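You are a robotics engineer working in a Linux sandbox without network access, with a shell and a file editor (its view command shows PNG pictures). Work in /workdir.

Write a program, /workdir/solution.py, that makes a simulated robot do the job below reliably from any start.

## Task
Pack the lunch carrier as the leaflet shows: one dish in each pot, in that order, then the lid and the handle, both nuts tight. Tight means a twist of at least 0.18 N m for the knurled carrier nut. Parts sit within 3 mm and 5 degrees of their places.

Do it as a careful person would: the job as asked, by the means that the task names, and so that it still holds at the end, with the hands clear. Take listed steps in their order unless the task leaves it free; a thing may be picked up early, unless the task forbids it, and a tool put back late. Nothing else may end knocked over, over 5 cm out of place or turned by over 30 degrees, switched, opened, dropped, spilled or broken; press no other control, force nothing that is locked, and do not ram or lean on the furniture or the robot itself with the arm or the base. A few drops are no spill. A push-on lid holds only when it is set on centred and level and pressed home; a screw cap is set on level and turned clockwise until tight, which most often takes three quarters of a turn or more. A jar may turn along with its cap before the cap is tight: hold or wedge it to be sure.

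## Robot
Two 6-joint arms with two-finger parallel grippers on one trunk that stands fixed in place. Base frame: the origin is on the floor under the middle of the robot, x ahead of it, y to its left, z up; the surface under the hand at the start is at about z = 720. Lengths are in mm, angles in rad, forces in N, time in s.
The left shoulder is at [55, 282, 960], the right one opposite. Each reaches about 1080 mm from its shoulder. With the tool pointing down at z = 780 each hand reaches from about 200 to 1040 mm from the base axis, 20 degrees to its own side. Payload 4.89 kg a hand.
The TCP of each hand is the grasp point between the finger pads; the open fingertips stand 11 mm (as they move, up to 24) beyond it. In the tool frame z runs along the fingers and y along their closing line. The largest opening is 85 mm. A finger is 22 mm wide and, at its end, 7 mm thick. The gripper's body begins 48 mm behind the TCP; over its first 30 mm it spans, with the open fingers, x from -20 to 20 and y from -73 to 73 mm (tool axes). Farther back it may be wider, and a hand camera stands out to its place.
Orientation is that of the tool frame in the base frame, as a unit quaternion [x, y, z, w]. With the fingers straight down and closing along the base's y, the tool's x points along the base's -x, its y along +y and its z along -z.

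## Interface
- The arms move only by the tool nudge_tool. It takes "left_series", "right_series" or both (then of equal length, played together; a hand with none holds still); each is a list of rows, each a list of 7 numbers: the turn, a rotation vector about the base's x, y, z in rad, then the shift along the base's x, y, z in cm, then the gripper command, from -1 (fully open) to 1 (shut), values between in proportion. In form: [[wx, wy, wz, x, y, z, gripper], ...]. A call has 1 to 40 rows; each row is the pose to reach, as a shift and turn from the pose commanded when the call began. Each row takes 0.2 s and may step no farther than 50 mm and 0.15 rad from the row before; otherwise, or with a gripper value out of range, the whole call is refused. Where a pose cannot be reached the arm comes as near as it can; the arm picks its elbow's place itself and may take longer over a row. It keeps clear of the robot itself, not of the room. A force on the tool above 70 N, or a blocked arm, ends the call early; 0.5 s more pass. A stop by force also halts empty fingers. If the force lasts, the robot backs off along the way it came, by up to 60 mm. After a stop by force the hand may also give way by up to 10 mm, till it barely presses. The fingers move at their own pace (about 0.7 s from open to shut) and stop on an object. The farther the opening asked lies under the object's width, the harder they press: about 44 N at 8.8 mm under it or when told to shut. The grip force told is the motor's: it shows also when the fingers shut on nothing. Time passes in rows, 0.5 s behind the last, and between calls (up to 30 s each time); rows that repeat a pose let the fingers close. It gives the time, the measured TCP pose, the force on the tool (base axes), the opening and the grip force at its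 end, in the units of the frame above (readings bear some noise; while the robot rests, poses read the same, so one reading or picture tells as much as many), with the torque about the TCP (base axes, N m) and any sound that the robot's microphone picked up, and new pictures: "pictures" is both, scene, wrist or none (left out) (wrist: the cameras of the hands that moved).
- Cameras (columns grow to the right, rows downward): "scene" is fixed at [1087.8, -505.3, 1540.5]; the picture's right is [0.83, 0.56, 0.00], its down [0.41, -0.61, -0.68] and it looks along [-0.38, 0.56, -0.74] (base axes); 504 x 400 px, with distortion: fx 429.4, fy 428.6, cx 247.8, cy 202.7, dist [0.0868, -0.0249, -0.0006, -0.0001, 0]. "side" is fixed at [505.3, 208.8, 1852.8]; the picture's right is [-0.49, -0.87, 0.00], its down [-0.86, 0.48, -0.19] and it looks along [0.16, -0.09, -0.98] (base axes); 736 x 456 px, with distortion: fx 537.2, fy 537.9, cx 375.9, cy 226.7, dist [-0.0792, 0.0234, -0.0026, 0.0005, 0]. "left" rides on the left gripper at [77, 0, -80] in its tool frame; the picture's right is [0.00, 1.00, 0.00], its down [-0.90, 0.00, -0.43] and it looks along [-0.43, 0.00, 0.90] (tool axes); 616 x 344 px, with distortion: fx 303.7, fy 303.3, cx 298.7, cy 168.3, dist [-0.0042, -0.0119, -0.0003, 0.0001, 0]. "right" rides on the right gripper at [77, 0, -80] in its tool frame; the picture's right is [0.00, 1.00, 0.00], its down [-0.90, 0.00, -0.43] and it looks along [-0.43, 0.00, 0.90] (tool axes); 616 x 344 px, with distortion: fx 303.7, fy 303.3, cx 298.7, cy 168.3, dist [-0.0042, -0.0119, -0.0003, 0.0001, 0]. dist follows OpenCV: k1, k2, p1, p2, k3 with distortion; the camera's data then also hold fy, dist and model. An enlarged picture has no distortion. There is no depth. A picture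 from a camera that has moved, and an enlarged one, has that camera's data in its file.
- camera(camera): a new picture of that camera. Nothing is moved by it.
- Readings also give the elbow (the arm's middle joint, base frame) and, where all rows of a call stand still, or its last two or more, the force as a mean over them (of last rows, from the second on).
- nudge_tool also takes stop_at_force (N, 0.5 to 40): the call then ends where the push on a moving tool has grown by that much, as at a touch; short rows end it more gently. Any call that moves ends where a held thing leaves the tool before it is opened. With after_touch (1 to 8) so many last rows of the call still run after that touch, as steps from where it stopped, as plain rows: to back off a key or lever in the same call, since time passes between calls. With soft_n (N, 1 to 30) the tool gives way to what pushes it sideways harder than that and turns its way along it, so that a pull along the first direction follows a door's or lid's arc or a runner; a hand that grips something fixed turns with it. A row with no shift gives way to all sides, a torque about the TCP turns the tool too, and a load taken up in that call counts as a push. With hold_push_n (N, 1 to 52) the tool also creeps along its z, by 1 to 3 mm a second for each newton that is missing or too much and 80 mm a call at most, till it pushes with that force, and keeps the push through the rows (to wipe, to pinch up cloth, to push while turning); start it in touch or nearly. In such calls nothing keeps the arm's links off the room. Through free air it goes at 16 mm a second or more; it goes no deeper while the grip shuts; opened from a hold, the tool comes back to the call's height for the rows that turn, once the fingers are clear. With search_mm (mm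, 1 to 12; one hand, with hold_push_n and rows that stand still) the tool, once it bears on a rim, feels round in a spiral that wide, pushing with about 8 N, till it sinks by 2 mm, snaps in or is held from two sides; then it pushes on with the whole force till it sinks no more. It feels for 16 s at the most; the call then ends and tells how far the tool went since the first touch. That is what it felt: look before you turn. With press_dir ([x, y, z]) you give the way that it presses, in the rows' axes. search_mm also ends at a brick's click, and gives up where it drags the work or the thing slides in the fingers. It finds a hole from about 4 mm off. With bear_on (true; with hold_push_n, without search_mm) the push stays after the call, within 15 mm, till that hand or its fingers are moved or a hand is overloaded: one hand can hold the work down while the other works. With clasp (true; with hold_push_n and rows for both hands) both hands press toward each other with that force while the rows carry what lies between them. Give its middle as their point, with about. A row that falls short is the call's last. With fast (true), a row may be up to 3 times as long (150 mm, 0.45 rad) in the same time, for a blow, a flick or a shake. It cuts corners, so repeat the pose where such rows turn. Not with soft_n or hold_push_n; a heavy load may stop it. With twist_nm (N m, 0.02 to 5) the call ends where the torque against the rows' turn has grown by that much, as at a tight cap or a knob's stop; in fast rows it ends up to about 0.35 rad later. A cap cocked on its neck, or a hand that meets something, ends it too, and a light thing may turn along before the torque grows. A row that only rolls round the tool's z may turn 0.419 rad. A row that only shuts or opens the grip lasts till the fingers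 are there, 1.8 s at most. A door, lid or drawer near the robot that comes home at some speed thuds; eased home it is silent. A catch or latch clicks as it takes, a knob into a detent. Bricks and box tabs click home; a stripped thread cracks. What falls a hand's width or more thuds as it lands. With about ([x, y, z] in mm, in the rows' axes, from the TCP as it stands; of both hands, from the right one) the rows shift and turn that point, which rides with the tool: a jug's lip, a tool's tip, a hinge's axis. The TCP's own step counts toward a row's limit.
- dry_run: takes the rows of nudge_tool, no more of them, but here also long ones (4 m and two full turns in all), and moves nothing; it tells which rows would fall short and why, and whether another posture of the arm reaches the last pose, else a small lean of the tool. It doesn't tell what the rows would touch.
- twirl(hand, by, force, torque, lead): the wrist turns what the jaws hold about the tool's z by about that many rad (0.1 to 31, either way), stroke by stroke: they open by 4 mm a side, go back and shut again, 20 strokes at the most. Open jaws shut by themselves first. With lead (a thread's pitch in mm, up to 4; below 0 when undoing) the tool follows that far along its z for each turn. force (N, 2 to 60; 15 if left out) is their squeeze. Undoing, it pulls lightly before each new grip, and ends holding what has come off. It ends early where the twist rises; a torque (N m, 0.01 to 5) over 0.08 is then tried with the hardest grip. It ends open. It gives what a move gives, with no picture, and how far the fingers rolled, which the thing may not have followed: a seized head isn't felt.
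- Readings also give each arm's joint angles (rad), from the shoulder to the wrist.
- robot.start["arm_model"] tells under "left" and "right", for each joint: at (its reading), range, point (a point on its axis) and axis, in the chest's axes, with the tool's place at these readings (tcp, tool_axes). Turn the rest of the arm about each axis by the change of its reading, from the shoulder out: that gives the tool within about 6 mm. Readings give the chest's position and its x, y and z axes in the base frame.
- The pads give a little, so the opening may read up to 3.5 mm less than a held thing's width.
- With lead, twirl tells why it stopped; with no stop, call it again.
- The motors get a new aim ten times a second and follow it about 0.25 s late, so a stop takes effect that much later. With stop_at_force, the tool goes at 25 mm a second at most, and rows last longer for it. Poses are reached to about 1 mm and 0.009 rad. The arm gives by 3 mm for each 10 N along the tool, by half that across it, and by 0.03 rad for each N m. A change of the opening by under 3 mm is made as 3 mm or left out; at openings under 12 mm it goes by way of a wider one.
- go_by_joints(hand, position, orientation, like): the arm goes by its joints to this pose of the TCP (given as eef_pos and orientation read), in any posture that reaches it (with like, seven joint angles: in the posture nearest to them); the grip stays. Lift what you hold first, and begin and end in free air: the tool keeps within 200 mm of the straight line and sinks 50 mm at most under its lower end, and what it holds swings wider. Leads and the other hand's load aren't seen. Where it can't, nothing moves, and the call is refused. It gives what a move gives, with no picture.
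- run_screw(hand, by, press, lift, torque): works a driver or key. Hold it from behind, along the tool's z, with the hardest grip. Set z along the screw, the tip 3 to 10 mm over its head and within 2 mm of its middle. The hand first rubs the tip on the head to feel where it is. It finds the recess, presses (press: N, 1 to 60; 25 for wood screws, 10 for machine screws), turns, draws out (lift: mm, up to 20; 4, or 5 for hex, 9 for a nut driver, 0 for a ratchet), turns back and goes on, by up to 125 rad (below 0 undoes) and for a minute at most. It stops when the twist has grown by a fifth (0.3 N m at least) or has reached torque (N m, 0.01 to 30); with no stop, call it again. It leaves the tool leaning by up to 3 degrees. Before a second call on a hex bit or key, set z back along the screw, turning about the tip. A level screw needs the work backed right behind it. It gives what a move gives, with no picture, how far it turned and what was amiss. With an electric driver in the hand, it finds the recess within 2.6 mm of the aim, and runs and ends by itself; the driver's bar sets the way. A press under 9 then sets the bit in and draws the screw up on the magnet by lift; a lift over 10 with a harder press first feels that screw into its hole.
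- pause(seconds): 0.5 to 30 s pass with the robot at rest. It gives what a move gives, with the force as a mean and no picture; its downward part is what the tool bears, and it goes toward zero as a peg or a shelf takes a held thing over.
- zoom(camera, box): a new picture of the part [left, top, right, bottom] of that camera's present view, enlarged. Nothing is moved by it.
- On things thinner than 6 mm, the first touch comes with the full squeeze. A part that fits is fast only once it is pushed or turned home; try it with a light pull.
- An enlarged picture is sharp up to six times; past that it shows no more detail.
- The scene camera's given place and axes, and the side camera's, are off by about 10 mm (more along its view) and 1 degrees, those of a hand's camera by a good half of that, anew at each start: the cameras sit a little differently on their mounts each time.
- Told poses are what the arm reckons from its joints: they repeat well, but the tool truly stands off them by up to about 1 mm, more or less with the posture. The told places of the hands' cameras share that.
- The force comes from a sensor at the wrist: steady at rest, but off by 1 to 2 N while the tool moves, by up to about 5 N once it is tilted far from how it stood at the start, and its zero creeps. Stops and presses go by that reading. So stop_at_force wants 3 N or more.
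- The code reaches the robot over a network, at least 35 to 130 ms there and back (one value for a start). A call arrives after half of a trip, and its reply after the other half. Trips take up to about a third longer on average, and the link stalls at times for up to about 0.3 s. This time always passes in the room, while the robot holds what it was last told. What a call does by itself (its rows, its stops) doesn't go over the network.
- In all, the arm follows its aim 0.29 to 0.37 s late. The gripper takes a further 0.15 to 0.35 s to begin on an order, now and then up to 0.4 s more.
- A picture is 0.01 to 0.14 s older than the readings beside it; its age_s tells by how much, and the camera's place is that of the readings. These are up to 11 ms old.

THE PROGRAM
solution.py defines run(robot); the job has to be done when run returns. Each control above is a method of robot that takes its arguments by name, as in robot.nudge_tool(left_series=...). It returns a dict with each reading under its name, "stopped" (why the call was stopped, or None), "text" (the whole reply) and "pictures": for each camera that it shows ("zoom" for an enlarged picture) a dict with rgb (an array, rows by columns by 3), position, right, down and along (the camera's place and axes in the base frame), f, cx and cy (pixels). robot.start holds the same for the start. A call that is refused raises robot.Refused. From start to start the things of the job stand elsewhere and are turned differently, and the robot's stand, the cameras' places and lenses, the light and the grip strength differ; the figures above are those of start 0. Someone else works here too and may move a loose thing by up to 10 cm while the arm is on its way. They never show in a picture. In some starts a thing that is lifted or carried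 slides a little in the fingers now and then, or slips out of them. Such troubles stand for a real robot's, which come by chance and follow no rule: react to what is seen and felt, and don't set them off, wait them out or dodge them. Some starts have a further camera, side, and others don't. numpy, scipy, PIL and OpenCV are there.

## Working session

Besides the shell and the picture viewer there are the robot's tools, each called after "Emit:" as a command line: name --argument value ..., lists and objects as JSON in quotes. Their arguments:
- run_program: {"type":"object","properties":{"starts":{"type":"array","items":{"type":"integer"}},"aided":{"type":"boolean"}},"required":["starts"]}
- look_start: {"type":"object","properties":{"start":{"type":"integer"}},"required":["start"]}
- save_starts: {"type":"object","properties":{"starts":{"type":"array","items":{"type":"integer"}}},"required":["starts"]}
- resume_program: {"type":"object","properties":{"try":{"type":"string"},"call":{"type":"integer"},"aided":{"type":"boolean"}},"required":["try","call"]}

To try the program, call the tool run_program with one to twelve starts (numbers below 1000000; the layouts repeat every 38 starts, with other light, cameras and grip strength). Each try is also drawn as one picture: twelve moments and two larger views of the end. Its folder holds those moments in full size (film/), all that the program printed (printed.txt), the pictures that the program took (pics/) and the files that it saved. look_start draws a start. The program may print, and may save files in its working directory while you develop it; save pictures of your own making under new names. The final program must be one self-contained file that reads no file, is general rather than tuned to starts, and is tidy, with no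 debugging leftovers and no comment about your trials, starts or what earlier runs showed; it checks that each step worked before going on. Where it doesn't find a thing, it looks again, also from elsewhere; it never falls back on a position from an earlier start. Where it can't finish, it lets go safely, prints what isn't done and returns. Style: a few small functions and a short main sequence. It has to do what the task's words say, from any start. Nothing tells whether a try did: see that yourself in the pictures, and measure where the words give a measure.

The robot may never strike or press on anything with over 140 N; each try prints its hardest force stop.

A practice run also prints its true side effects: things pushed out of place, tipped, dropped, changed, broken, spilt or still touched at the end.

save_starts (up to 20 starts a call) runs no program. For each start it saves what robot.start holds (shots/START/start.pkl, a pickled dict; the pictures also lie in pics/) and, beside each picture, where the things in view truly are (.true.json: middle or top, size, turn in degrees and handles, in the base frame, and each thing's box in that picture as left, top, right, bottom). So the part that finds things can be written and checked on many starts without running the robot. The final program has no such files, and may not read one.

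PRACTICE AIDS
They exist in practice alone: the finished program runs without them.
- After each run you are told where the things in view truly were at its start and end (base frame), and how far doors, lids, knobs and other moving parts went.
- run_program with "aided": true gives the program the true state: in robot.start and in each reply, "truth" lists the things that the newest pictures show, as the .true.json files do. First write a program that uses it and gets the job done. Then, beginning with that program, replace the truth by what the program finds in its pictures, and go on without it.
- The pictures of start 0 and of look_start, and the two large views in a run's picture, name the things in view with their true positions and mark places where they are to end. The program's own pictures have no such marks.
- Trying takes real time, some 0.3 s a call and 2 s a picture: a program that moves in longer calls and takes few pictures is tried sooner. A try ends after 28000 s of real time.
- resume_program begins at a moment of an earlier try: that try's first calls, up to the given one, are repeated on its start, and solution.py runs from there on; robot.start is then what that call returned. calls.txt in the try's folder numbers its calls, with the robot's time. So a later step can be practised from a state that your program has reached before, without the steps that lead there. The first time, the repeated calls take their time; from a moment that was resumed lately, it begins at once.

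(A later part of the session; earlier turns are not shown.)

```bash
cd /workdir; cat dev/sub.py dev/lib.py dev/t6.py dev/t25.py dev/t26.py; tail -60 solution.py
```

```text
def sub(p,*pairs):
    p='/workdir/'+p; s=open(p).read()
    for a,b in pairs:
        assert s.count(a)==1,(p,a,s.count(a)); s=s.replace(a,b)
    open(p,'w').write(s)
def redo(p,start,end,new):
    p='/workdir/'+p; s=open(p).read(); assert s.count(start)==1,(start,s.count(start)); i=s.index(start); j=s.index(end,i+1) if end else len(s)
    open(p,'w').write(s[:i]+new+s[j:])
import sys,glob,pickle,time,os
os.environ.setdefault('OMP_NUM_THREADS','1'); os.environ.setdefault('OPENBLAS_NUM_THREADS','1')
sys.path.insert(0,'/workdir')
for f in sorted(glob.glob('/workdir/src/*.py')): exec(compile(open(f).read(),f,'exec'))
from truth import truth
np.set_printoptions(precision=2,suppress=True,linewidth=200)
class FakeHand:
    def __init__(s): s.mount=np.eye(4); s.wood=np.zeros(3)
def kind_of(name):
    for k in [FRAME,POT,LID,HANDLE,NUT]+DISHES:
        if name.endswith(k.name): return k
def tpose(t): return pose([*t['centre'][:2],t['centre'][2]-t['size'][2]/2],Z*math.radians(t['yaw']))
def load6(run):
    hands={'left':FakeHand(),'right':FakeHand()}; out=[]
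    for e in pickle.load(open(run+'/log.pkl','rb')):
        pic=dict(e['pic']); pic['rgb']=cv2.imdecode(pic['rgb'],1)
        if e['tag']=='pair':
            k=norm(np.array(e['t']['centre'])-pic['position'])/pic['f']/float(os.environ.get('MMPX',0.42))
            if k<1:
                pic['rgb']=cv2.resize(pic['rgb'],None,fx=k,fy=k,interpolation=cv2.INTER_AREA); pic['f']*=k; pic['cx']=(pic['cx']+.5)*k-.5; pic['cy']=(pic['cy']+.5)*k-.5
        h=hands[e['side']]; h.T=np.eye(4); h.T[:3,:3]=e['R']; h.T[:3,3]=e['p']; h.width=e['w']
        v=View(pic,h); v.rgb=pic['rgb']; v.tag,v.t,v.side=e['tag'],e['t'],e['side']; out.append(v)
    return out
def draw(kind,T,v,scale=1,im=None):
    if im is None: im=cv2.resize(v.rgb,None,fx=scale,fy=scale,interpolation=cv2.INTER_CUBIC)
    for p in trace(kind,T,v)[1]: cv2.circle(im,tuple(np.round(((p+.5)*scale-.5)*16).astype(int)),12,(255,0,255),-1,cv2.LINE_AA,4)
    return im
def tile(ims,out,cols=3):
    h=max(i.shape[0] for i in ims); w=max(i.shape[1] for i in ims)
    W=np.zeros((h*((len(ims)+cols-1)//cols),w*cols,3),np.uint8)
    for k,i in enumerate(ims): W[h*(k//cols):h*(k//cols)+i.shape[0],w*(k%cols):w*(k%cols)+i.shape[1]]=i
    if os.path.exists(out): os.remove(out)
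    cv2.imwrite(out,W[...,::-1])
def loadlog(run):
    L=pickle.load(open('/workdir/runs/'+run+'/log.pkl','rb')); cache={}
    def view(n,mount,hidden):
        pic=dict(L['pix'][n]); pic['rgb']=cv2.imdecode(pic['rgb'],1)
        h=FakeHand(); h.T,h.width,h.mount,h.side=pic['T'],pic['width'],mount,pic['side']
        v=View(pic,h); v.rgb=pic['rgb']; v.hidden_by=hidden; v.n=n; return v
    for e in L['log']:
        e['get']=lambda e=e:[view(*x) for x in e['views']]; e['run']=run; e['K']=kind_of(e['kind']); e['n']=e['views'][-1][0]
        ts=[t for t in e['truth'] if t['name'].endswith(e['kind'])]
        e['t']=min(ts,key=lambda t:norm(apply(e['T'],e['K'].middle)-t['centre'])) if ts else None
    return L['log']
def crop(kind,T,v,size=400,marks=True,pad=1.35):
    p=v.project(apply(T,kind.points)); c=(p.max(0)+p.min(0))/2; r=(p.max(0)-p.min(0)).max()/2*pad; k=size/2/r
    im=cv2.warpAffine(v.rgb,np.array([[k,0,size/2-k*c[0]],[0,k,size/2-k*c[1]]]),(size,size),flags=cv2.INTER_CUBIC)
    if marks:
        for q in trace(kind,T,v)[1]: cv2.circle(im,tuple(np.round(((q-c)*k+size/2)*16).astype(int)),20,(255,0,255),-1,cv2.LINE_AA,4)
    return im
exec(open('/workdir/dev/lib.py').read())
from truth import start
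class R: pass
def true_table(s):
    r=R(); r.start=start(s); tb=Table(r); T=truth(s); used=set()
    for p in tb.parts:
        i,t=next((i,t) for i,t in enumerate(T) if kind_of(t['name']) is p.kind and i not in used); used.add(i)
        p.local=pose(t['centre'])@turned(math.radians(t['yaw']))@turned(math.radians(t['tilt']),X)@pose(-p.kind.middle)
    tb.pots.sort(key=lambda pot: distance(pot.T, tb.frame.T)); tb.nuts.sort(key=lambda nut: nut.T[1, 3])
    tb.flat_places=[p.T[:3,3] for p in (*tb.pots,tb.lid,tb.handle) if tilt(p.T)<.01]
    return tb
if __name__=='__main__':
  for s in map(int,sys.argv[1:]):
    tb=true_table(s); out=[]; t0=time.time()
    for part,seat in [*stacking_list(tb),*((n,pose((s*math.copysign(68,tb.frame.T[1,0]),0,160))) for n,s in zip(tb.nuts,(-1,1)))]:
        c=plan(tb,part,[tb.frame.T@seat],LIFT if part.kind in DISHES else hover_height(seat),0)
        out.append(part.kind.name[:3]+':'+('%s%.1f/%.1f'%(c[0].side[0],norm(attitude(c[2]@c[1])[:2]),norm(attitude(c[3]@c[1])[:2])) if c else 'NONE'))
        part.T=tb.frame.T@seat
    print(s,*out,'%.0fs'%(time.time()-t0),flush=True)
from lib import *
import re
def cal(kind, views, foot, hand, depth):
    hand.mount = pose(depth * Z)
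    T = align(kind, views, pose(foot), with_mount=True)
    T = fit(kind, views, best_spin(kind, views[:3], T), (14, 11, 9, 6, 5, 4, 3, 2, 2), with_mount=True)
    return match(kind, views, T), T, hand.mount
for run in sorted(glob.glob('/workdir/runs/020_*')):
    feet=[np.array(m.split(),float) for m in re.findall(r'calibrate (?:left|right) \w+ \[(.*?)\]',open(run+'/log.txt').read())]
    for e,foot in zip([e for e in loadlog(run.split('/')[-1]) if e['tag']=='calibrate'],feet):
        views=e['get'](); hand=views[0].hand; m0=hand.mount
        for v in views: v.hand=hand
        print(run[-3:],e['kind'],'was %.2f'%e['score'],m0[:3,3],end=' | ')
        t0=time.time()
        for d in (0,-9,9):
            q,T,m=cal(e['K'],views,foot,hand,d); print('%.2f'%q,m[:3,3].round(1),end=' ')
        print('%.1fs'%(time.time()-t0))
from lib import *
import collections
R=collections.defaultdict(list)
for run in sorted(glob.glob('/workdir/runs/020_*')):
    st=pickle.load(open(run+'/log.pkl','rb'))['states']
    if not st: continue
    woods=dict(zip(('left','right'),[h[1] for h in list(st.values())[0]['hands']]))
    for e in loadlog(run.split('/')[-1]):
        if e['tag']!='rec' or e['t'] is None or e['score']<.5: continue
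        k=e['K']; good=norm(apply(e['T'],k.middle)-e['t']['centre'])<8; q=[]
        for v in e['get']()[:2]:
            v.hand.wood=woods[v.hand.side]
            pts=apply(e['T'],np.vstack([circle(f*k.patch[0],k.patch[1],16) for f in (.4,.7)]))
            q.append(likeness(k,np.median(v.sample(v.project(pts)[None])[0],axis=0),v))
        R[k.name,bool(good)].append(max(q))
for k in sorted(R): v=np.sort(R[k]); print(k,len(v),v[:10],'...','%.2f'%np.median(v),v[-8:])
_down = Turner.run_down
def _rd(s): _down(s); s.n = getattr(s, 'n', 0) + 1
Turner.twist, Turner.tighten, Turner.run_down = _tw, _ti, _rd
_measure = Table.measure
def _me(s, part, views):
    T, q = _measure(s, part, views)
    if s.mark(part) is not part: _log('   carrier %.2f' % q, _err(FRAME, T))
    return T, q
Table.measure = _me
_turn_nuts = turn_nuts
def turn_nuts(table):
    _S.setdefault('states', {})[_S['calls']] = _state(table); _log('TURN'); _turn_nuts(table)
_fasten = fasten
def fasten(table):
    _S.setdefault('states', {})[_S['calls']] = _state(table); _log('FASTEN'); _fasten(table); _log('nuts', [n.local[:3, 3] for n in table.nuts])
_stock = Table.take_stock
def _take_stock(table):
    _S['table'] = table
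    if not _RESUME: return _stock(table)
    st = _pickle.loads(_RESUME)
    for p, (local, on) in zip(table.parts, st['parts']): p.local, p.on = (None if local is None else np.array(local)), None if on is None else table.parts[on]
    table.pots, table.nuts = [table.parts[i] for i in st['pots']], [table.parts[i] for i in st['nuts']]
    for h, (m, w, o) in zip(table.hands, st['hands']): h.mount, h.wood, h.opening = np.array(m), np.array(w), o
    table.flat_places = [np.array(T) if np.ndim(T) == 1 else np.array(T)[:3, 3] for T in st['flat']]
Table.take_stock = _take_stock
_run = run
def run(robot):
    if _RESUME:
        for k, v in _pickle.loads(_START).items(): robot.start.setdefault(k, v)
        if 'left' not in (robot.start.get('pictures') or {}) or 'right' not in robot.start['pictures']:
            robot.start['pictures'] = {s: robot.camera(camera=s)['pictures'][s] for s in ('left', 'right')}
    try: _run(_Spy(robot))
    finally:
        print('END %.0f s' % _S['clock']); _pickle.dump({k: _S.get(k) for k in ('log', 'pix', 'states')}, open('log.pkl', 'wb'))
_RESUME=b'\x80\x04\x95,\x0b\x00\x00\x00\x00\x00\x00}\x94(\x8c\x05parts\x94]\x94(]\x94(]\x94(]\x94(G?\x8e\x1e\xa7X\x15\xe2\x7fG?\xef\xff\x1d0#\x1e\x89G\xbe:f\x8c\x1e\xc8R6G@\x8aA/;F\xd97e]\x94(G\xbf\xef\xff\x1d0#\x1e\x87G?\x8e\x1e\xa7X\x15\xe29G\xbeX\x05m\x1e\xd5\xba\x97G@F\xa7\xe2\x1f\xc3\xc8\xdde]\x94(G\xbeW\xeb\xe9n\xeaI\xe0G>;\xcf\x92\x8f)\x80\x07G?\xef\xff\xff\xff\xff\xff\xf7G@\x86\xd1\x7f\xc0\xd3n\xb1e]\x94(G\x00\x00\x00\x00\x00\x00\x00\x00G\x00\x00\x00\x00\x00\x00\x00\x00G\x00\x00\x00\x00\x00\x00\x00\x00G?\xf0\x00\x00\x00\x00\x00\x00eeNe]\x94(]\x94(]\x94(G?\xdd\xbc,\xac\\\x99\xd8G?\xecV$"j{\xf5G\xbd\xe5B\xd0v\xe6l\xa6G@\x84\xb2\x87\xaa\xcf\xabBe]\x94(G\xbf\xecV$"j{\xf6G?\xdd\xbc,\xac\\\x99\xd9G>\x17sO\xdf\x8eC\xb8G@}\xb5\x92\x8d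]\xd3\xbde]\x94(G>\x16\x00\x1fwX[\xaeG\xbe\x01\x15z\x16"\xf0KG?\xf0\x00\x00\x00\x00\x00\x00G@\x86\xcc\xa5\x892\xa9\x85e]\x94(G\x00\x00\x00\x00\x00\x00\x00\x00G\x00\x00\x00\x00\x00\x00\x00\x00G\x00\x00\x00\x00\x00\x00\x00\x00G?\xf0\x00\x00\x00\x00\x00\x00eeNe]\x94(]\x94(]\x94(G\xbf\xf0\x00\x00\x00\x00\x00\x00G\xbc\xa1\xa6&3\x14\\\x07G\x00\x00\x00\x00\x00\x00\x00\x00G\x00\x00\x00\x00\x00\x00\x00\x00e]\x94(G<\xa1\xa6&3\x14\\\x07G\xbf\xf0\x00\x00\x00\x00\x00\x00G\x00\x00\x00\x00\x00\x00\x00\x00G\x00\x00\x00\x00\x00\x00\x00\x00e]\x94(G\x00\x00\x00\x00\x00\x00\x00\x00G\x00\x00\x00\x00\x00\x00\x00\x00G?\xf0\x00\x00\x00\x00\x00\x00G@\x18\x00\x00\x00\x00\x00\x00e]\x94(G\x00\x00\x00\x00\x00\x00\x00\x00G\x00\x00\x00\x00\x00\x00\x00\x00G\x00\x00\x00\x00\x00\x00\x00\x00G?\xf0\x00\x00\x00\x00\x00\x00eeK\x00e]\x94(]\x94(]\x94(G?\xe9_\x8b\xea\xfc\xda\xacG?\xe3\x7f\xaa\xbd^"\xb0G\xbe\x07\n4k\x88t\x95G@\x8c+\xffi\'H\xc7e]\x94(G\xbf\xe3\x7f\xaa\xbd^"\xafG?\xe9_\x8b\xea\xfc\xda\xabG\xbd\xfb\xc6\n^\x912*G@|\xf7\x04\xe9\x84/se]\x94(G=\xf3\x9d#\xa8\x8d\xc0\x03G>\t\x0c\xcdJ\xeazxG?\xef\xff\xff\xff\xff\xff\xfdG@\x86\xc9+\xb1d\xe8\xfde]\x94(G\x00\x00\x00\x00\x00\x00\x00\x00G\x00\x00\x00\x00\x00\x00\x00\x00G\x00\x00\x00\x00\x00\x00\x00\x00G?\xf0\x00\x00\x00\x00\x00\x00eeNe]\x94(]\x94(]\x94(G?\xd9\xaf\x1a\x7fJ5\x1bG\xbf\xedOc\xf1+W\x9eG>\x13|}z\\\xf5\xfcG@\x8c\x88\x15y\x84@\x92e]\x94(G?\xedOc\xf1+W\x9fG?\xd9\xaf\x1a\x7fJ5\x1bG>\x1b\xec\xc0\xbd\xd3 `G@p\xa6\xc0dF\x0f4e]\x94(G\xbe \xb2\xe3\xed\xa3\xa4:G=\xfa\x91\x1e\xbfc\xd7^G?\xf0\x00\x00\x00\x00\x00\x01G@\x86\xcdfY\x83\x08(e]\x94(G\x00\x00\x00\x00\x00\x00\x00\x00G\x00\x00\x00\x00\x00\x00\x00\x00G\x00\x00\x00\x00\x00\x00\x00\x00G?\xf0\x00\x00\x00\x00\x00\x00eeNe]\x94(]\x94(]\x94(G?\xb5\x86X\x1f\xc0\xd5\x07G\xbf\xef\xe2\xfd\xca\xa6?\xbeG\xbe\x04\x9a\xdd\xb3%\x18\x89G@\x86k\xd1\xbf\xe6#)e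]\x94(G?\xef\xe2\xfd\xca\xa6?\xbfG?\xb5\x86X\x1f\xc0\xd5\tG>\x14\xcc<\x80\xe8\xccxG\xc0`\x87)\x12)\xbd\x82e]\x94(G\xbe\x13\xdb\x9f\xce\xc7\x87\xffG\xbe\x08\x07\x85\xfc\x9c\xa5\xd6G?\xef\xff\xff\xff\xff\xff\xffG@\x86\xcd%\xdb\xcd\x7fTe]\x94(G\x00\x00\x00\x00\x00\x00\x00\x00G\x00\x00\x00\x00\x00\x00\x00\x00G\x00\x00\x00\x00\x00\x00\x00\x00G?\xf0\x00\x00\x00\x00\x00\x00eeNe]\x94(]\x94(]\x94(G?\xe6\xd8\xb8\xa8C\xb6\xecG\xbf\xe6g\xf7\xac\xdf\xed\x07G\xbe\x1e\xee\xc0\xc7\xb7\x89\x10G@\x85lO^\x95\xb5he]\x94(G?\xe6g\xf7\xac\xdf\xed\x07G?\xe6\xd8\xb8\xa8C\xb6\xebG>(\xa2NU\xfd\xb2\xf6G@=+\x9b\xfc\x8f\xf0\xe2e]\x94(G\xbe\x08\xd36\x88S\x04\xc2G\xbe,j\xbd\xca\x9dLPG?\xef\xff\xff\xff\xff\xff\xfdG@\x86\xccHE\xd5Zve]\x94(G\x00\x00\x00\x00\x00\x00\x00\x00G\x00\x00\x00\x00\x00\x00\x00\x00G\x00\x00\x00\x00\x00\x00\x00\x00G?\xf0\x00\x00\x00\x00\x00\x00eeNe]\x94(]\x94(]\x94(G?\xef\xff\xff\x0e\xfcoCG?(\x82\xc1\xf1@\x9boG?NpFz,\x05NG@\x87\xcbM\x89\xe0\x11\x07e]\x94(G?(\x82\xc1\xf1@\x9d\xcbG?\xed\x81\xdd\xbaY\x1c>G\xbf\xd8\xc3\xb4\xc0,\x8e\xebG\xc0y\'\xfcHT\xe8Ce]\x94(G\xbfNpFz,\x05MG?\xd8\xc3\xb4\xc0,\x8e\xe9G?\xed\x81\xdc\xc9U\x8b\x82G@\x86\xbc\x8eH1\xc2\xd7e]\x94(G\x00\x00\x00\x00\x00\x00\x00\x00G\x00\x00\x00\x00\x00\x00\x00\x00G\x00\x00\x00\x00\x00\x00\x00\x00G?\xf0\x00\x00\x00\x00\x00\x00eeNe]\x94(]\x94(]\x94(G?\xf0\x00\x00\x00\x00\x00\x01G\xbcHE\x95\xb0\xbe\xbc\xacG\xbd\xd7\x18\xd4-f\x0b\xfeG@\x84\x85\xcc\xab;\x9f\xede]\x94(G<RW\'\xc18\x0b&G?\xf0\x00\x00\x00\x00\x00\x01G\xbd\xbcIe\xa8u\xbd\xcbG\xc0p\xcf\x1f\x08\x00\x7f\x8ce]\x94(G=\xd7\x18\xd4+U\xfb\xf1G=\xbcIe\xaf"\rqG?\xf0\x00\x00\x00\x00\x00\x01G@\x86\xc1\xb1\xce\x07\xd4\xe6e]\x94(G\x00\x00\x00\x00\x00\x00\x00\x00G\x00\x00\x00\x00\x00\x00\x00\x00G\x00\x00\x00\x00\x00\x00\x00\x00G?\xf0\x00\x00\x00\x00\x00\x00eeNe]\x94(]\x94(]\x94(G?\xf0\x00\x00\x00\x00\x00\x00G\xbcA\xaf.:k\xde}G=\xd9\x7fo\xab\xf6\xfe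 G@\x8a~\x177(,\x8fe]\x94(G\xbc\x00\x13F\xd32\xf8\x10G?\xef\xff\xff\xff\xff\xff\xffG=\xdf\x04X\nF><G\xc0w8\r\xeb\xb3\xac0e]\x94(G\xbd\xd9\x7fo\xaf\x95(\x9fG\xbd\xdf\x04X\x10\xbe\xed\xd6G?\xf0\x00\x00\x00\x00\x00\x00G@\x86\xed\xf3\x84\xa8\xaf\x8de]\x94(G\x00\x00\x00\x00\x00\x00\x00\x00G\x00\x00\x00\x00\x00\x00\x00\x00G\x00\x00\x00\x00\x00\x00\x00\x00G?\xf0\x00\x00\x00\x00\x00\x00eeNe]\x94(]\x94(]\x94(G?\xef\xff\xff\xff\xff\xff\xffG\xbc \xd7\x84\x02\xcf\xa9PG>\x02\xdf\x99\x18\xd3\xfb9G@\x8b\xa0\xec=\xb43\x11e]\x94(G<Q\x81\xf4\xe2L) G?\xef\xff\xff\xff\xff\xff\xffG=\xdb\xd8Y\x1d5\x8frG\xc0m^i\xd4)\x8e\x02e]\x94(G\xbe\x02\xdf\x99\x19\xadWLG\xbd\xdb\xd8Y$\xca]\x9aG?\xef\xff\xff\xff\xff\xff\xffG@\x86\xe8|P.^\x8fe]\x94(G\x00\x00\x00\x00\x00\x00\x00\x00G\x00\x00\x00\x00\x00\x00\x00\x00G\x00\x00\x00\x00\x00\x00\x00\x00G?\xf0\x00\x00\x00\x00\x00\x00eeNe]\x94(]\x94(]\x94(G?\xf0\x00\x00\x00\x00\x00\x01G\xbb\xe4\x8e\x9e\x10\x94\x87\x8cG=\x86G\xde\xc3y1\x08G@\x8b:\xee\x15\x9c\x10\te]\x94(G;\xf4\xac)\xe5|\x050G?\xf0\x00\x00\x00\x00\x00\x01G=\xdaK-\xb7\xda\x8a\x9eG\xc0]\x8b\xca\x13\x9a\xe7\te]\x94(G\xbd\x86G\xde\xd0\xab\xae\xcaG\xbd\xdaK-\xb3\x8e\':G?\xf0\x00\x00\x00\x00\x00\x00G@\x86\xcd\xc2\x9bD4\xbce]\x94(G\x00\x00\x00\x00\x00\x00\x00\x00G\x00\x00\x00\x00\x00\x00\x00\x00G\x00\x00\x00\x00\x00\x00\x00\x00G?\xf0\x00\x00\x00\x00\x00\x00eeNe]\x94(]\x94(]\x94(G\xbf\xa7\x7f\x1a\x1e\x08\xbe\x96G\xbf\xaf\x01\x80\xb0\\\xc0\x84G?\xef\xe8Qp\xc7\xc9QG@\x8du?S|\xc5<e]\x94(G\xbf\xaf\x01\x80\xb0\\\xc0\x88G?\xef\xe3F\x8c\xbc\xf0JG?\xad\x8fH.m\x14\xddG\xc0a\x9d}N\xe4\x8c{e]\x94(G\xbf\xef\xe8Qp\xc7\xc9SG\xbf\xad\x8fH.m\x14\xe2G\xbf\xa9J\xb1R9\xb9\xe4G@\x86\xe2\x90(T\x0b\xb7e]\x94(G\x00\x00\x00\x00\x00\x00\x00\x00G\x00\x00\x00\x00\x00\x00\x00\x00G\x00\x00\x00\x00\x00\x00\x00\x00G?\xf0\x00\x00\x00\x00\x00\x00eeNee\x8c\x04pots\x94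]\x94(K\x02K\x04K\x03K\x01e\x8c\x04nuts\x94]\x94(K\x0cK\x0be\x8c\x05hands\x94]\x94(]\x94(]\x94(]\x94(G?\xef\xffO"\xef[nG?\x80\xd2]\xea\xc7\x02\xf3G?\x84\x9a-\xd1\xf0\xedlG@\x1b\x11*\xd4\xa3\x9e\xc1e]\x94(G\xbf\x80\xa3\x863\x10J"G?\xef\xffg\xe7\\\x10\x18G\xbf\x825! \xf1xHG\xc0\x18A\xb3ti\xba!e]\x94(G\xbf\x84\xc0\x14\xf0a\x95\xd2G?\x82\t\xe3\x04Of[G?\xef\xffB\xff\xe5\x06LG@\x1d\xa0w[\xa1\x13\xb7e]\x94(G\x00\x00\x00\x00\x00\x00\x00\x00G\x00\x00\x00\x00\x00\x00\x00\x00G\x00\x00\x00\x00\x00\x00\x00\x00G?\xf0\x00\x00\x00\x00\x00\x00ee]\x94(G?\xd0,\x1f\x00\x00\x00\x00G\xbf\xd7\xf7[`\x00\x00\x00G@\x12\x90\xc8@\x00\x00\x00eKUe]\x94(]\x94(]\x94(G?\xef\xff9\x91o\x15\xa2G?~:a\xf0%\x0bWG\xbf\x87\xc6n\x11\x0e\xb1\xadG\xbf\xfe\xd8\xd5\xaa\x12\x9d\x9ee]\x94(G\xbf}\xdc\x19\xe0\xcbv\xacG?\xef\xff\x88\xfd5\xfc\xe6G?\x7f\xd1\xed\x9d\x0fX\xe8G@\x1d`\xbf\xa7\x005\x05e]\x94(G?\x87\xe4$\x81\xb7\xf3\x19G\xbf\x7fxj\xdfv\x8f\x87G?\xef\xff3d\xd1b\x9fG@\x16\xc4\x01\xf9j\'\x10e]\x94(G\x00\x00\x00\x00\x00\x00\x00\x00G\x00\x00\x00\x00\x00\x00\x00\x00G\x00\x00\x00\x00\x00\x00\x00\x00G?\xf0\x00\x00\x00\x00\x00\x00ee]\x94(G?\xd0De\x00\x00\x00\x00G\xbf\xd9\r\x1c\xe0\x00\x00\x00G@\x13\x0c\xda\x00\x00\x00\x00eKUee\x8c\x04flat\x94]\x94(]\x94(G@\x86`\xf1T\x00%=G@kV\xd1\xde~8aG@\x86\xce\xbaB\xce\xae\xa9e]\x94(G@\x8c\x88\x15y\x84@\x92G@p\xa6\xc0dF\x0f4G@\x86\xcdfY\x83\x08(e]\x94(G@\x8c+\xffi\'H\xc7G@|\xf7\x04\xe9\x84/sG@\x86\xc9+\xb1d\xe8\xfde]\x94(G@\x84\xb2\x87\xaa\xcf\xabBG@}\xb5\x92\x8d]\xd3\xbdG@\x86\xcc\xa5\x892\xa9\x85e]\x94(G@\x86k\xd1\xbf\xe6#)G\xc0`\x87)\x12)\xbd\x82G@\x86\xcd%\xdb\xcd\x7fTe]\x94(G@\x85lO^\x95\xb5hG@=+\x9b\xfc\x8f\xf0\xe2G@\x86\xccHE\xd5Zveeu.'
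_START=b'\x80\x04\x95\xed\x06\x00\x00\x00\x00\x00\x00}\x94(\x8c\tarm_model\x94}\x94(\x8c\x04left\x94}\x94(\x8c\x02at\x94]\x94(G?\xa3Mj\x16\x1eOvG?\xa6\xb2k\xf8v\x9e\xc3G\x00\x00\x00\x00\x00\x00\x00\x00G?\xfc\x1c\xc1\x00\xe6\xaf\xcdG?\xfc\xd0\xef\xdc\x9cM\xa9G?\xf9!Bo\xe7\x18\xa8G?\xa3c\xb2V\xff\xc1\x16e\x8c\x05range\x94]\x94(]\x94(G\xc0\x07\xbc\x89\xf4\n(xG@\x07\xbc\x89\xf4\n(xe]\x94(G\xbf\xfa\x87i\xec,\xe4eG?\xffF\xbc\xe8S;\x10e]\x94(G\x00\x00\x00\x00\x00\x00\x00\x00G\x00\x00\x00\x00\x00\x00\x00\x00e]\x94(G?\xa1\xdf\xb98\x9bR\x00G@\x06\xe6\x12\x83\x90B\xd9e]\x94(G\xbf\xf2nC\xaay\xbb\xaeG@\x13\x0f\x1a\x9f\xbev\xc9e]\x94(G\xc0\x07\xbc\x89\xf4\n(xG@\x07\xbc\x89\xf4\n(xe]\x94(G\xc0\x08oD\x91)\x88\x90G@\x08oD\x91)\x88\x90ee\x8c\x05point\x94]\x94(]\x94(G@N\x00\x00\x00\x00\x00\x00G@z@\x00\x00\x00\x00\x00G\x00\x00\x00\x00\x00\x00\x00\x00e]\x94(G@KffffffG@q\xa1\x99\x99\x99\x99\x9aG\x00\x00\x00\x00\x00\x00\x00\x00e]\x94(G@KffffffG@q\xa1\x99\x99\x99\x99\x9aG\x00\x00\x00\x00\x00\x00\x00\x00e]\x94(G@S\xa0\x00\x00\x00\x00\x00G@y\xc4\xcc\xcc\xcc\xcc\xcdG@z\x89\x99\x99\x99\x99\x9ae]\x94(G@|\xbefffffG@x\xdefffffG@t\xf0\x00\x00\x00\x00\x00e]\x94(G@|q\x99\x99\x99\x99\x9aG@p\xf0\x00\x00\x00\x00\x00G@t\xf0\x00\x00\x00\x00\x00e]\x94(G@\x81X\x00\x00\x00\x00\x00G@p\xb333333G@m`\x00\x00\x00\x00\x00ee\x8c\x04axis\x94]\x94(]\x94(G\x00\x00\x00\x00\x00\x00\x00\x00G\x00\x00\x00\x00\x00\x00\x00\x00G\xbf\xf0\x00\x00\x00\x00\x00\x00e]\x94(G?\xa3Mj\x16\x1eOvG?\xef\xfaC\xfe\\\x91\xd1G\x00\x00\x00\x00\x00\x00\x00\x00e]\x94(G\x00\x00\x00\x00\x00\x00\x00\x00G\x00\x00\x00\x00\x00\x00\x00\x00G\x00\x00\x00\x00\x00\x00\x00\x00e]\x94(G?\xa3Mj\x16\x1eOvG?\xef\xfaC\xfe\\\x91\xd1G\x00\x00\x00\x00\x00\x00\x00\x00e]\x94(G\xbf\xa3Mj\x16\x1eOvG\xbf\xef\xfaC\xfe\\\x91\xd1G\x00\x00\x00\x00\x00\x00\x00\x00e]\x94(G?\xef\xfaC\xfe\\\x91\xd1G\xbf\xa3Mj\x16\x1eOvG\xbf:6\xe2\xeb\x1cC-e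]\x94(G?:6\xe2\xeb\x1cC-G?*6\xe2\xeb\x1cC-G?\xf0\x00\x00\x00\x00\x00\x00ee\x8c\x06slides\x94]\x94(\x89\x89\x89\x89\x89\x89\x89e\x8c\x03tcp\x94]\x94(G@\x81X\x00\x00\x00\x00\x00G@p\xb333333G@W9\x99\x99\x99\x99\x9ae\x8c\ttool_axes\x94]\x94(]\x94(G\xbf\xf0\x00\x00\x00\x00\x00\x00G\xbf\x1a6\xe2\xeb\x1cC-G?:6\xe2\xeb\x1cC-e]\x94(G\xbf\x1a6\xe2\xeb\x1cC-G?\xf0\x00\x00\x00\x00\x00\x00G\xbf*6\xe2\xeb\x1cC-e]\x94(G\xbf:6\xe2\xeb\x1cC-G\xbf*6\xe2\xeb\x1cC-G\xbf\xf0\x00\x00\x00\x00\x00\x00eeu\x8c\x05right\x94}\x94(h\x05]\x94(G?\xbc1z\xccN\xf8\x8cG?\xb7\x97$tS\x8e\xf3G\x00\x00\x00\x00\x00\x00\x00\x00G?\xfa\x9d\x92\xb7\xfe\x08\xafG?\xfc\x17\xc1\xbd\xa5\x11\x9dG?\xf9$\xd2\xb2\xbf\xdbMG?\xbb\xec\xaa\xb8\xa5\xce[eh\x07]\x94(]\x94(G\xc0\x07\xbc\x89\xf4\n(xG@\x07\xbc\x89\xf4\n(xe]\x94(G\xbf\xfa\x87i\xec,\xe4eG?\xffF\xbc\xe8S;\x10e]\x94(G\x00\x00\x00\x00\x00\x00\x00\x00G\x00\x00\x00\x00\x00\x00\x00\x00e]\x94(G?\xa1\xdf\xb98\x9bR\x00G@\x06\xe6\x12\x83\x90B\xd9e]\x94(G\xbf\xf2nC\xaay\xbb\xaeG@\x13\x0f\x1a\x9f\xbev\xc9e]\x94(G\xc0\x07\xbc\x89\xf4\n(xG@\x07\xbc\x89\xf4\n(xe]\x94(G\xc0\x08oD\x91)\x88\x90G@\x08oD\x91)\x88\x90eeh\x10]\x94(]\x94(G@N\x00\x00\x00\x00\x00\x00G\xc0z@\x00\x00\x00\x00\x00G\x00\x00\x00\x00\x00\x00\x00\x00e]\x94(G@FffffffG\xc0q\xac\xcc\xcc\xcc\xcc\xcdG\x00\x00\x00\x00\x00\x00\x00\x00e]\x94(G@FffffffG\xc0q\xac\xcc\xcc\xcc\xcc\xcdG\x00\x00\x00\x00\x00\x00\x00\x00e]\x94(G@X\x86fffffG\xc0y\x8c\xcc\xcc\xcc\xcc\xcdG@zs33333e]\x94(G@~\x11\x99\x99\x99\x99\x9aG\xc0v\xe6fffffG@u\xf333333e]\x94(G@}1\x99\x99\x99\x99\x9aG\xc0n\x06fffffG@u\xf333333e]\x94(G@\x81\xb4\x00\x00\x00\x00\x00G\xc0l\xa9\x99\x99\x99\x99\x9aG@offffffeeh\x19]\x94(]\x94(G\x00\x00\x00\x00\x00\x00\x00\x00G\x00\x00\x00\x00\x00\x00\x00\x00G?\xf0\x00\x00\x00\x00\x00\x00e]\x94(G\xbf\xbc"h\t\xd4\x95\x18G?\xef\xce\x07_o\xd2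 G\x00\x00\x00\x00\x00\x00\x00\x00e]\x94(G\x00\x00\x00\x00\x00\x00\x00\x00G\x00\x00\x00\x00\x00\x00\x00\x00G\x00\x00\x00\x00\x00\x00\x00\x00e]\x94(G\xbf\xbc"h\t\xd4\x95\x18G?\xef\xce\x07_o\xd2 G\x00\x00\x00\x00\x00\x00\x00\x00e]\x94(G?\xbc"h\t\xd4\x95\x18G\xbf\xef\xce\x07_o\xd2 G\x00\x00\x00\x00\x00\x00\x00\x00e]\x94(G\xbf\xef\xce\x07_o\xd2 G\xbf\xbc"h\t\xd4\x95\x18G\xbf*6\xe2\xeb\x1cC-e]\x94(G?*6\xe2\xeb\x1cC-G\xbfC\xa9*0U2aG\xbf\xf0\x00\x00\x00\x00\x00\x00eeh"]\x94(\x89\x89\x89\x89\x89\x89\x89eh$]\x94(G@\x81\xb4\xcc\xcc\xcc\xcc\xcdG\xc0l\xac\xcc\xcc\xcc\xcc\xcdG@[Ffffffeh&]\x94(]\x94(G\xbf\xf0\x00\x00\x00\x00\x00\x00G\xbfPbM\xd2\xf1\xa9\xfcG\xbf*6\xe2\xeb\x1cC-e]\x94(G\xbfPbM\xd2\xf1\xa9\xfcG?\xf0\x00\x00\x00\x00\x00\x00G\xbfC\xa9*0U2ae]\x94(G?*6\xe2\xeb\x1cC-G\xbfC\xa9*0U2aG\xbf\xf0\x00\x00\x00\x00\x00\x00eeuu\x8c\x0echest position\x94]\x94(G\xbf\xc9\x99\x99\x99\x99\x99\x9aG\x80\x00\x00\x00\x00\x00\x00\x00G@\x8d\xff33333eu.'

def _run(robot):
    table = Table(robot); table.take_stock(); hand = table.hands[1]
    def force():
        f = []
        for _ in range(4): hand.play([(hand.T, hand.opening)] * 2); f.append(hand.force)
        return f
    def pic(): return hand.robot.zoom(camera='right', box=[170, 150, 430, 295])['pictures']['zoom']['rgb']
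    for part, overs in zip(table.dishes, ([2, 2.7, 3.5], [1.2, 1.6, 2], [1, 1.5, 2], [2, 3, 4])):
        kind = part.kind; table.see(part, hand)
        grasp = kind.grip.pose(0, 0, 0.1, Y); part.T = part.T @ turned(-heading(part.T)); hand.grip(kind.grip.wide)
        if hand.stretch(part.T @ grasp) > 780: grasp = kind.grip.pose(0, 0, -0.2, Y)
        hand.travel(backed(part.T @ grasp, 40)); at = part.T @ grasp
        for over in overs:
            hand.go(at, step=4, touch=4); hand.grip(kind.grip.width - over); f0 = force(); z0 = hand.robot.pause(seconds=1)['right_wrist_force'][2]
            a = pic(); cv2.imwrite('%s%.1f_a.png' % (kind.name[:4], over), a[..., ::-1])
            hand.go(raised(at, 15), step=5); z1 = hand.robot.pause(seconds=1)['right_wrist_force'][2]; f1 = force()
            for d in ((0, 0, 60), (-160, 0, 60), (-160, 0, 180), (-160, 0, 60), (0, 0, 60), (0, 0, 15)):
                if hand.force > 0.15: hand.go(pose(d) @ at)
            f2 = force(); a = pic(); cv2.imwrite('%s%.1f_b.png' % (kind.name[:4], over), a[..., ::-1])
            print(kind.name, over, 'w', hand.width, f0, f1, f2, 'dz %.2f' % (z1 - z0))
            if np.mean(f2) < 0.15: hand.grip(kind.grip.wide)
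            hand.go(at, step=3, touch=4); hand.grip(kind.grip.wide); hand.play([(hand.T, hand.opening)] * 20)
        hand.go(backed(hand.T, 40)); hand.go(hand.aloft(hand.T)); hand.grip(85)
```

```bash
cd /workdir; time python dev/t26.py 2>&1 | cut -c1-220; grep -h "release" runs/020_*/log.txt | awk '{print $5,$6,$7,$8,$9,$10,$11}' | grep -v "corn\|pork\|sauce\|flan" | sort | awk 'NR%6==0' | head -40
```

```text
('corn cake', True) 56 [0.69 0.69 0.7  0.75 0.85 0.88 0.9  0.91 0.92 0.92] ... 0.96 [0.99 0.99 0.99 0.99 0.99 0.99 0.99 0.99]
('flan', True) 25 [0.48 0.48 0.49 0.56 0.59 0.6  0.62 0.63 0.67 0.68] ... 0.76 [0.81 0.83 0.87 0.89 0.91 0.92 0.92 0.96]
('frame', True) 26 [0.52 0.68 0.77 0.77 0.79 0.83 0.83 0.85 0.86 0.88] ... 0.93 [0.97 0.97 0.97 0.98 0.98 0.98 0.99 0.99]
('handle', True) 92 [0.69 0.79 0.8  0.81 0.82 0.83 0.84 0.85 0.85 0.85] ... 0.91 [0.99 0.99 0.99 0.99 0.99 0.99 0.99 1.  ]
('lid', True) 37 [0.84 0.86 0.87 0.88 0.89 0.89 0.89 0.89 0.89 0.9 ] ... 0.95 [0.99 0.99 0.99 0.99 1.   1.   1.   1.  ]
('nut', False) 49 [0. 0. 0. 0. 0. 0. 0. 0. 0. 0.] ... 0.00 [0. 0. 0. 0. 0. 0. 0. 0.]
('nut', True) 49 [0.56 0.6  0.6  0.66 0.68 0.69 0.69 0.71 0.71 0.72] ... 0.83 [0.92 0.92 0.92 0.92 0.92 0.93 0.94 0.96]
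('pork patty', False) 8 [0.97 0.98 0.99 0.99 0.99 0.99 0.99 1.  ] ... 0.99 [0.97 0.98 0.99 0.99 0.99 0.99 0.99 1.  ]
('pork patty', True) 74 [0.75 0.84 0.86 0.92 0.92 0.93 0.93 0.93 0.94 0.94] ... 0.98 [0.99 0.99 1.   1.   1.   1.   1.   1.  ]
('pot', False) 11 [0.14 0.14 0.15 0.15 0.15 0.15 0.15 0.16 0.16 0.19] ... 0.15 [0.15 0.15 0.15 0.15 0.16 0.16 0.19 0.23]
('pot', True) 309 [0.01 0.01 0.01 0.01 0.02 0.02 0.02 0.03 0.03 0.04] ... 0.96 [1. 1. 1. 1. 1. 1. 1. 1.]
('sauce tub', True) 25 [0.66 0.77 0.81 0.81 0.87 0.87 0.89 0.92 0.92 0.93] ... 0.94 [0.97 0.97 0.97 0.97 0.97 0.98 0.98 0.99]
release lid [ -0.07 -0.11 140.98] gf
release nut [ 69.29 0.15 160.56] gf
release nut [-70.65 -0.66 158.42] gf 17.9
release pot [ 0.18 0.04 74.8 ]
release pot [ 0.6 0.57 73.6 ]
release pot [-0.17 -0.12 6.14] gf 34.5
release pot [-0.54 0.29 40.3 ] gf
real	0m11.385s
user	0m10.042s
sys	0m1.174s
```

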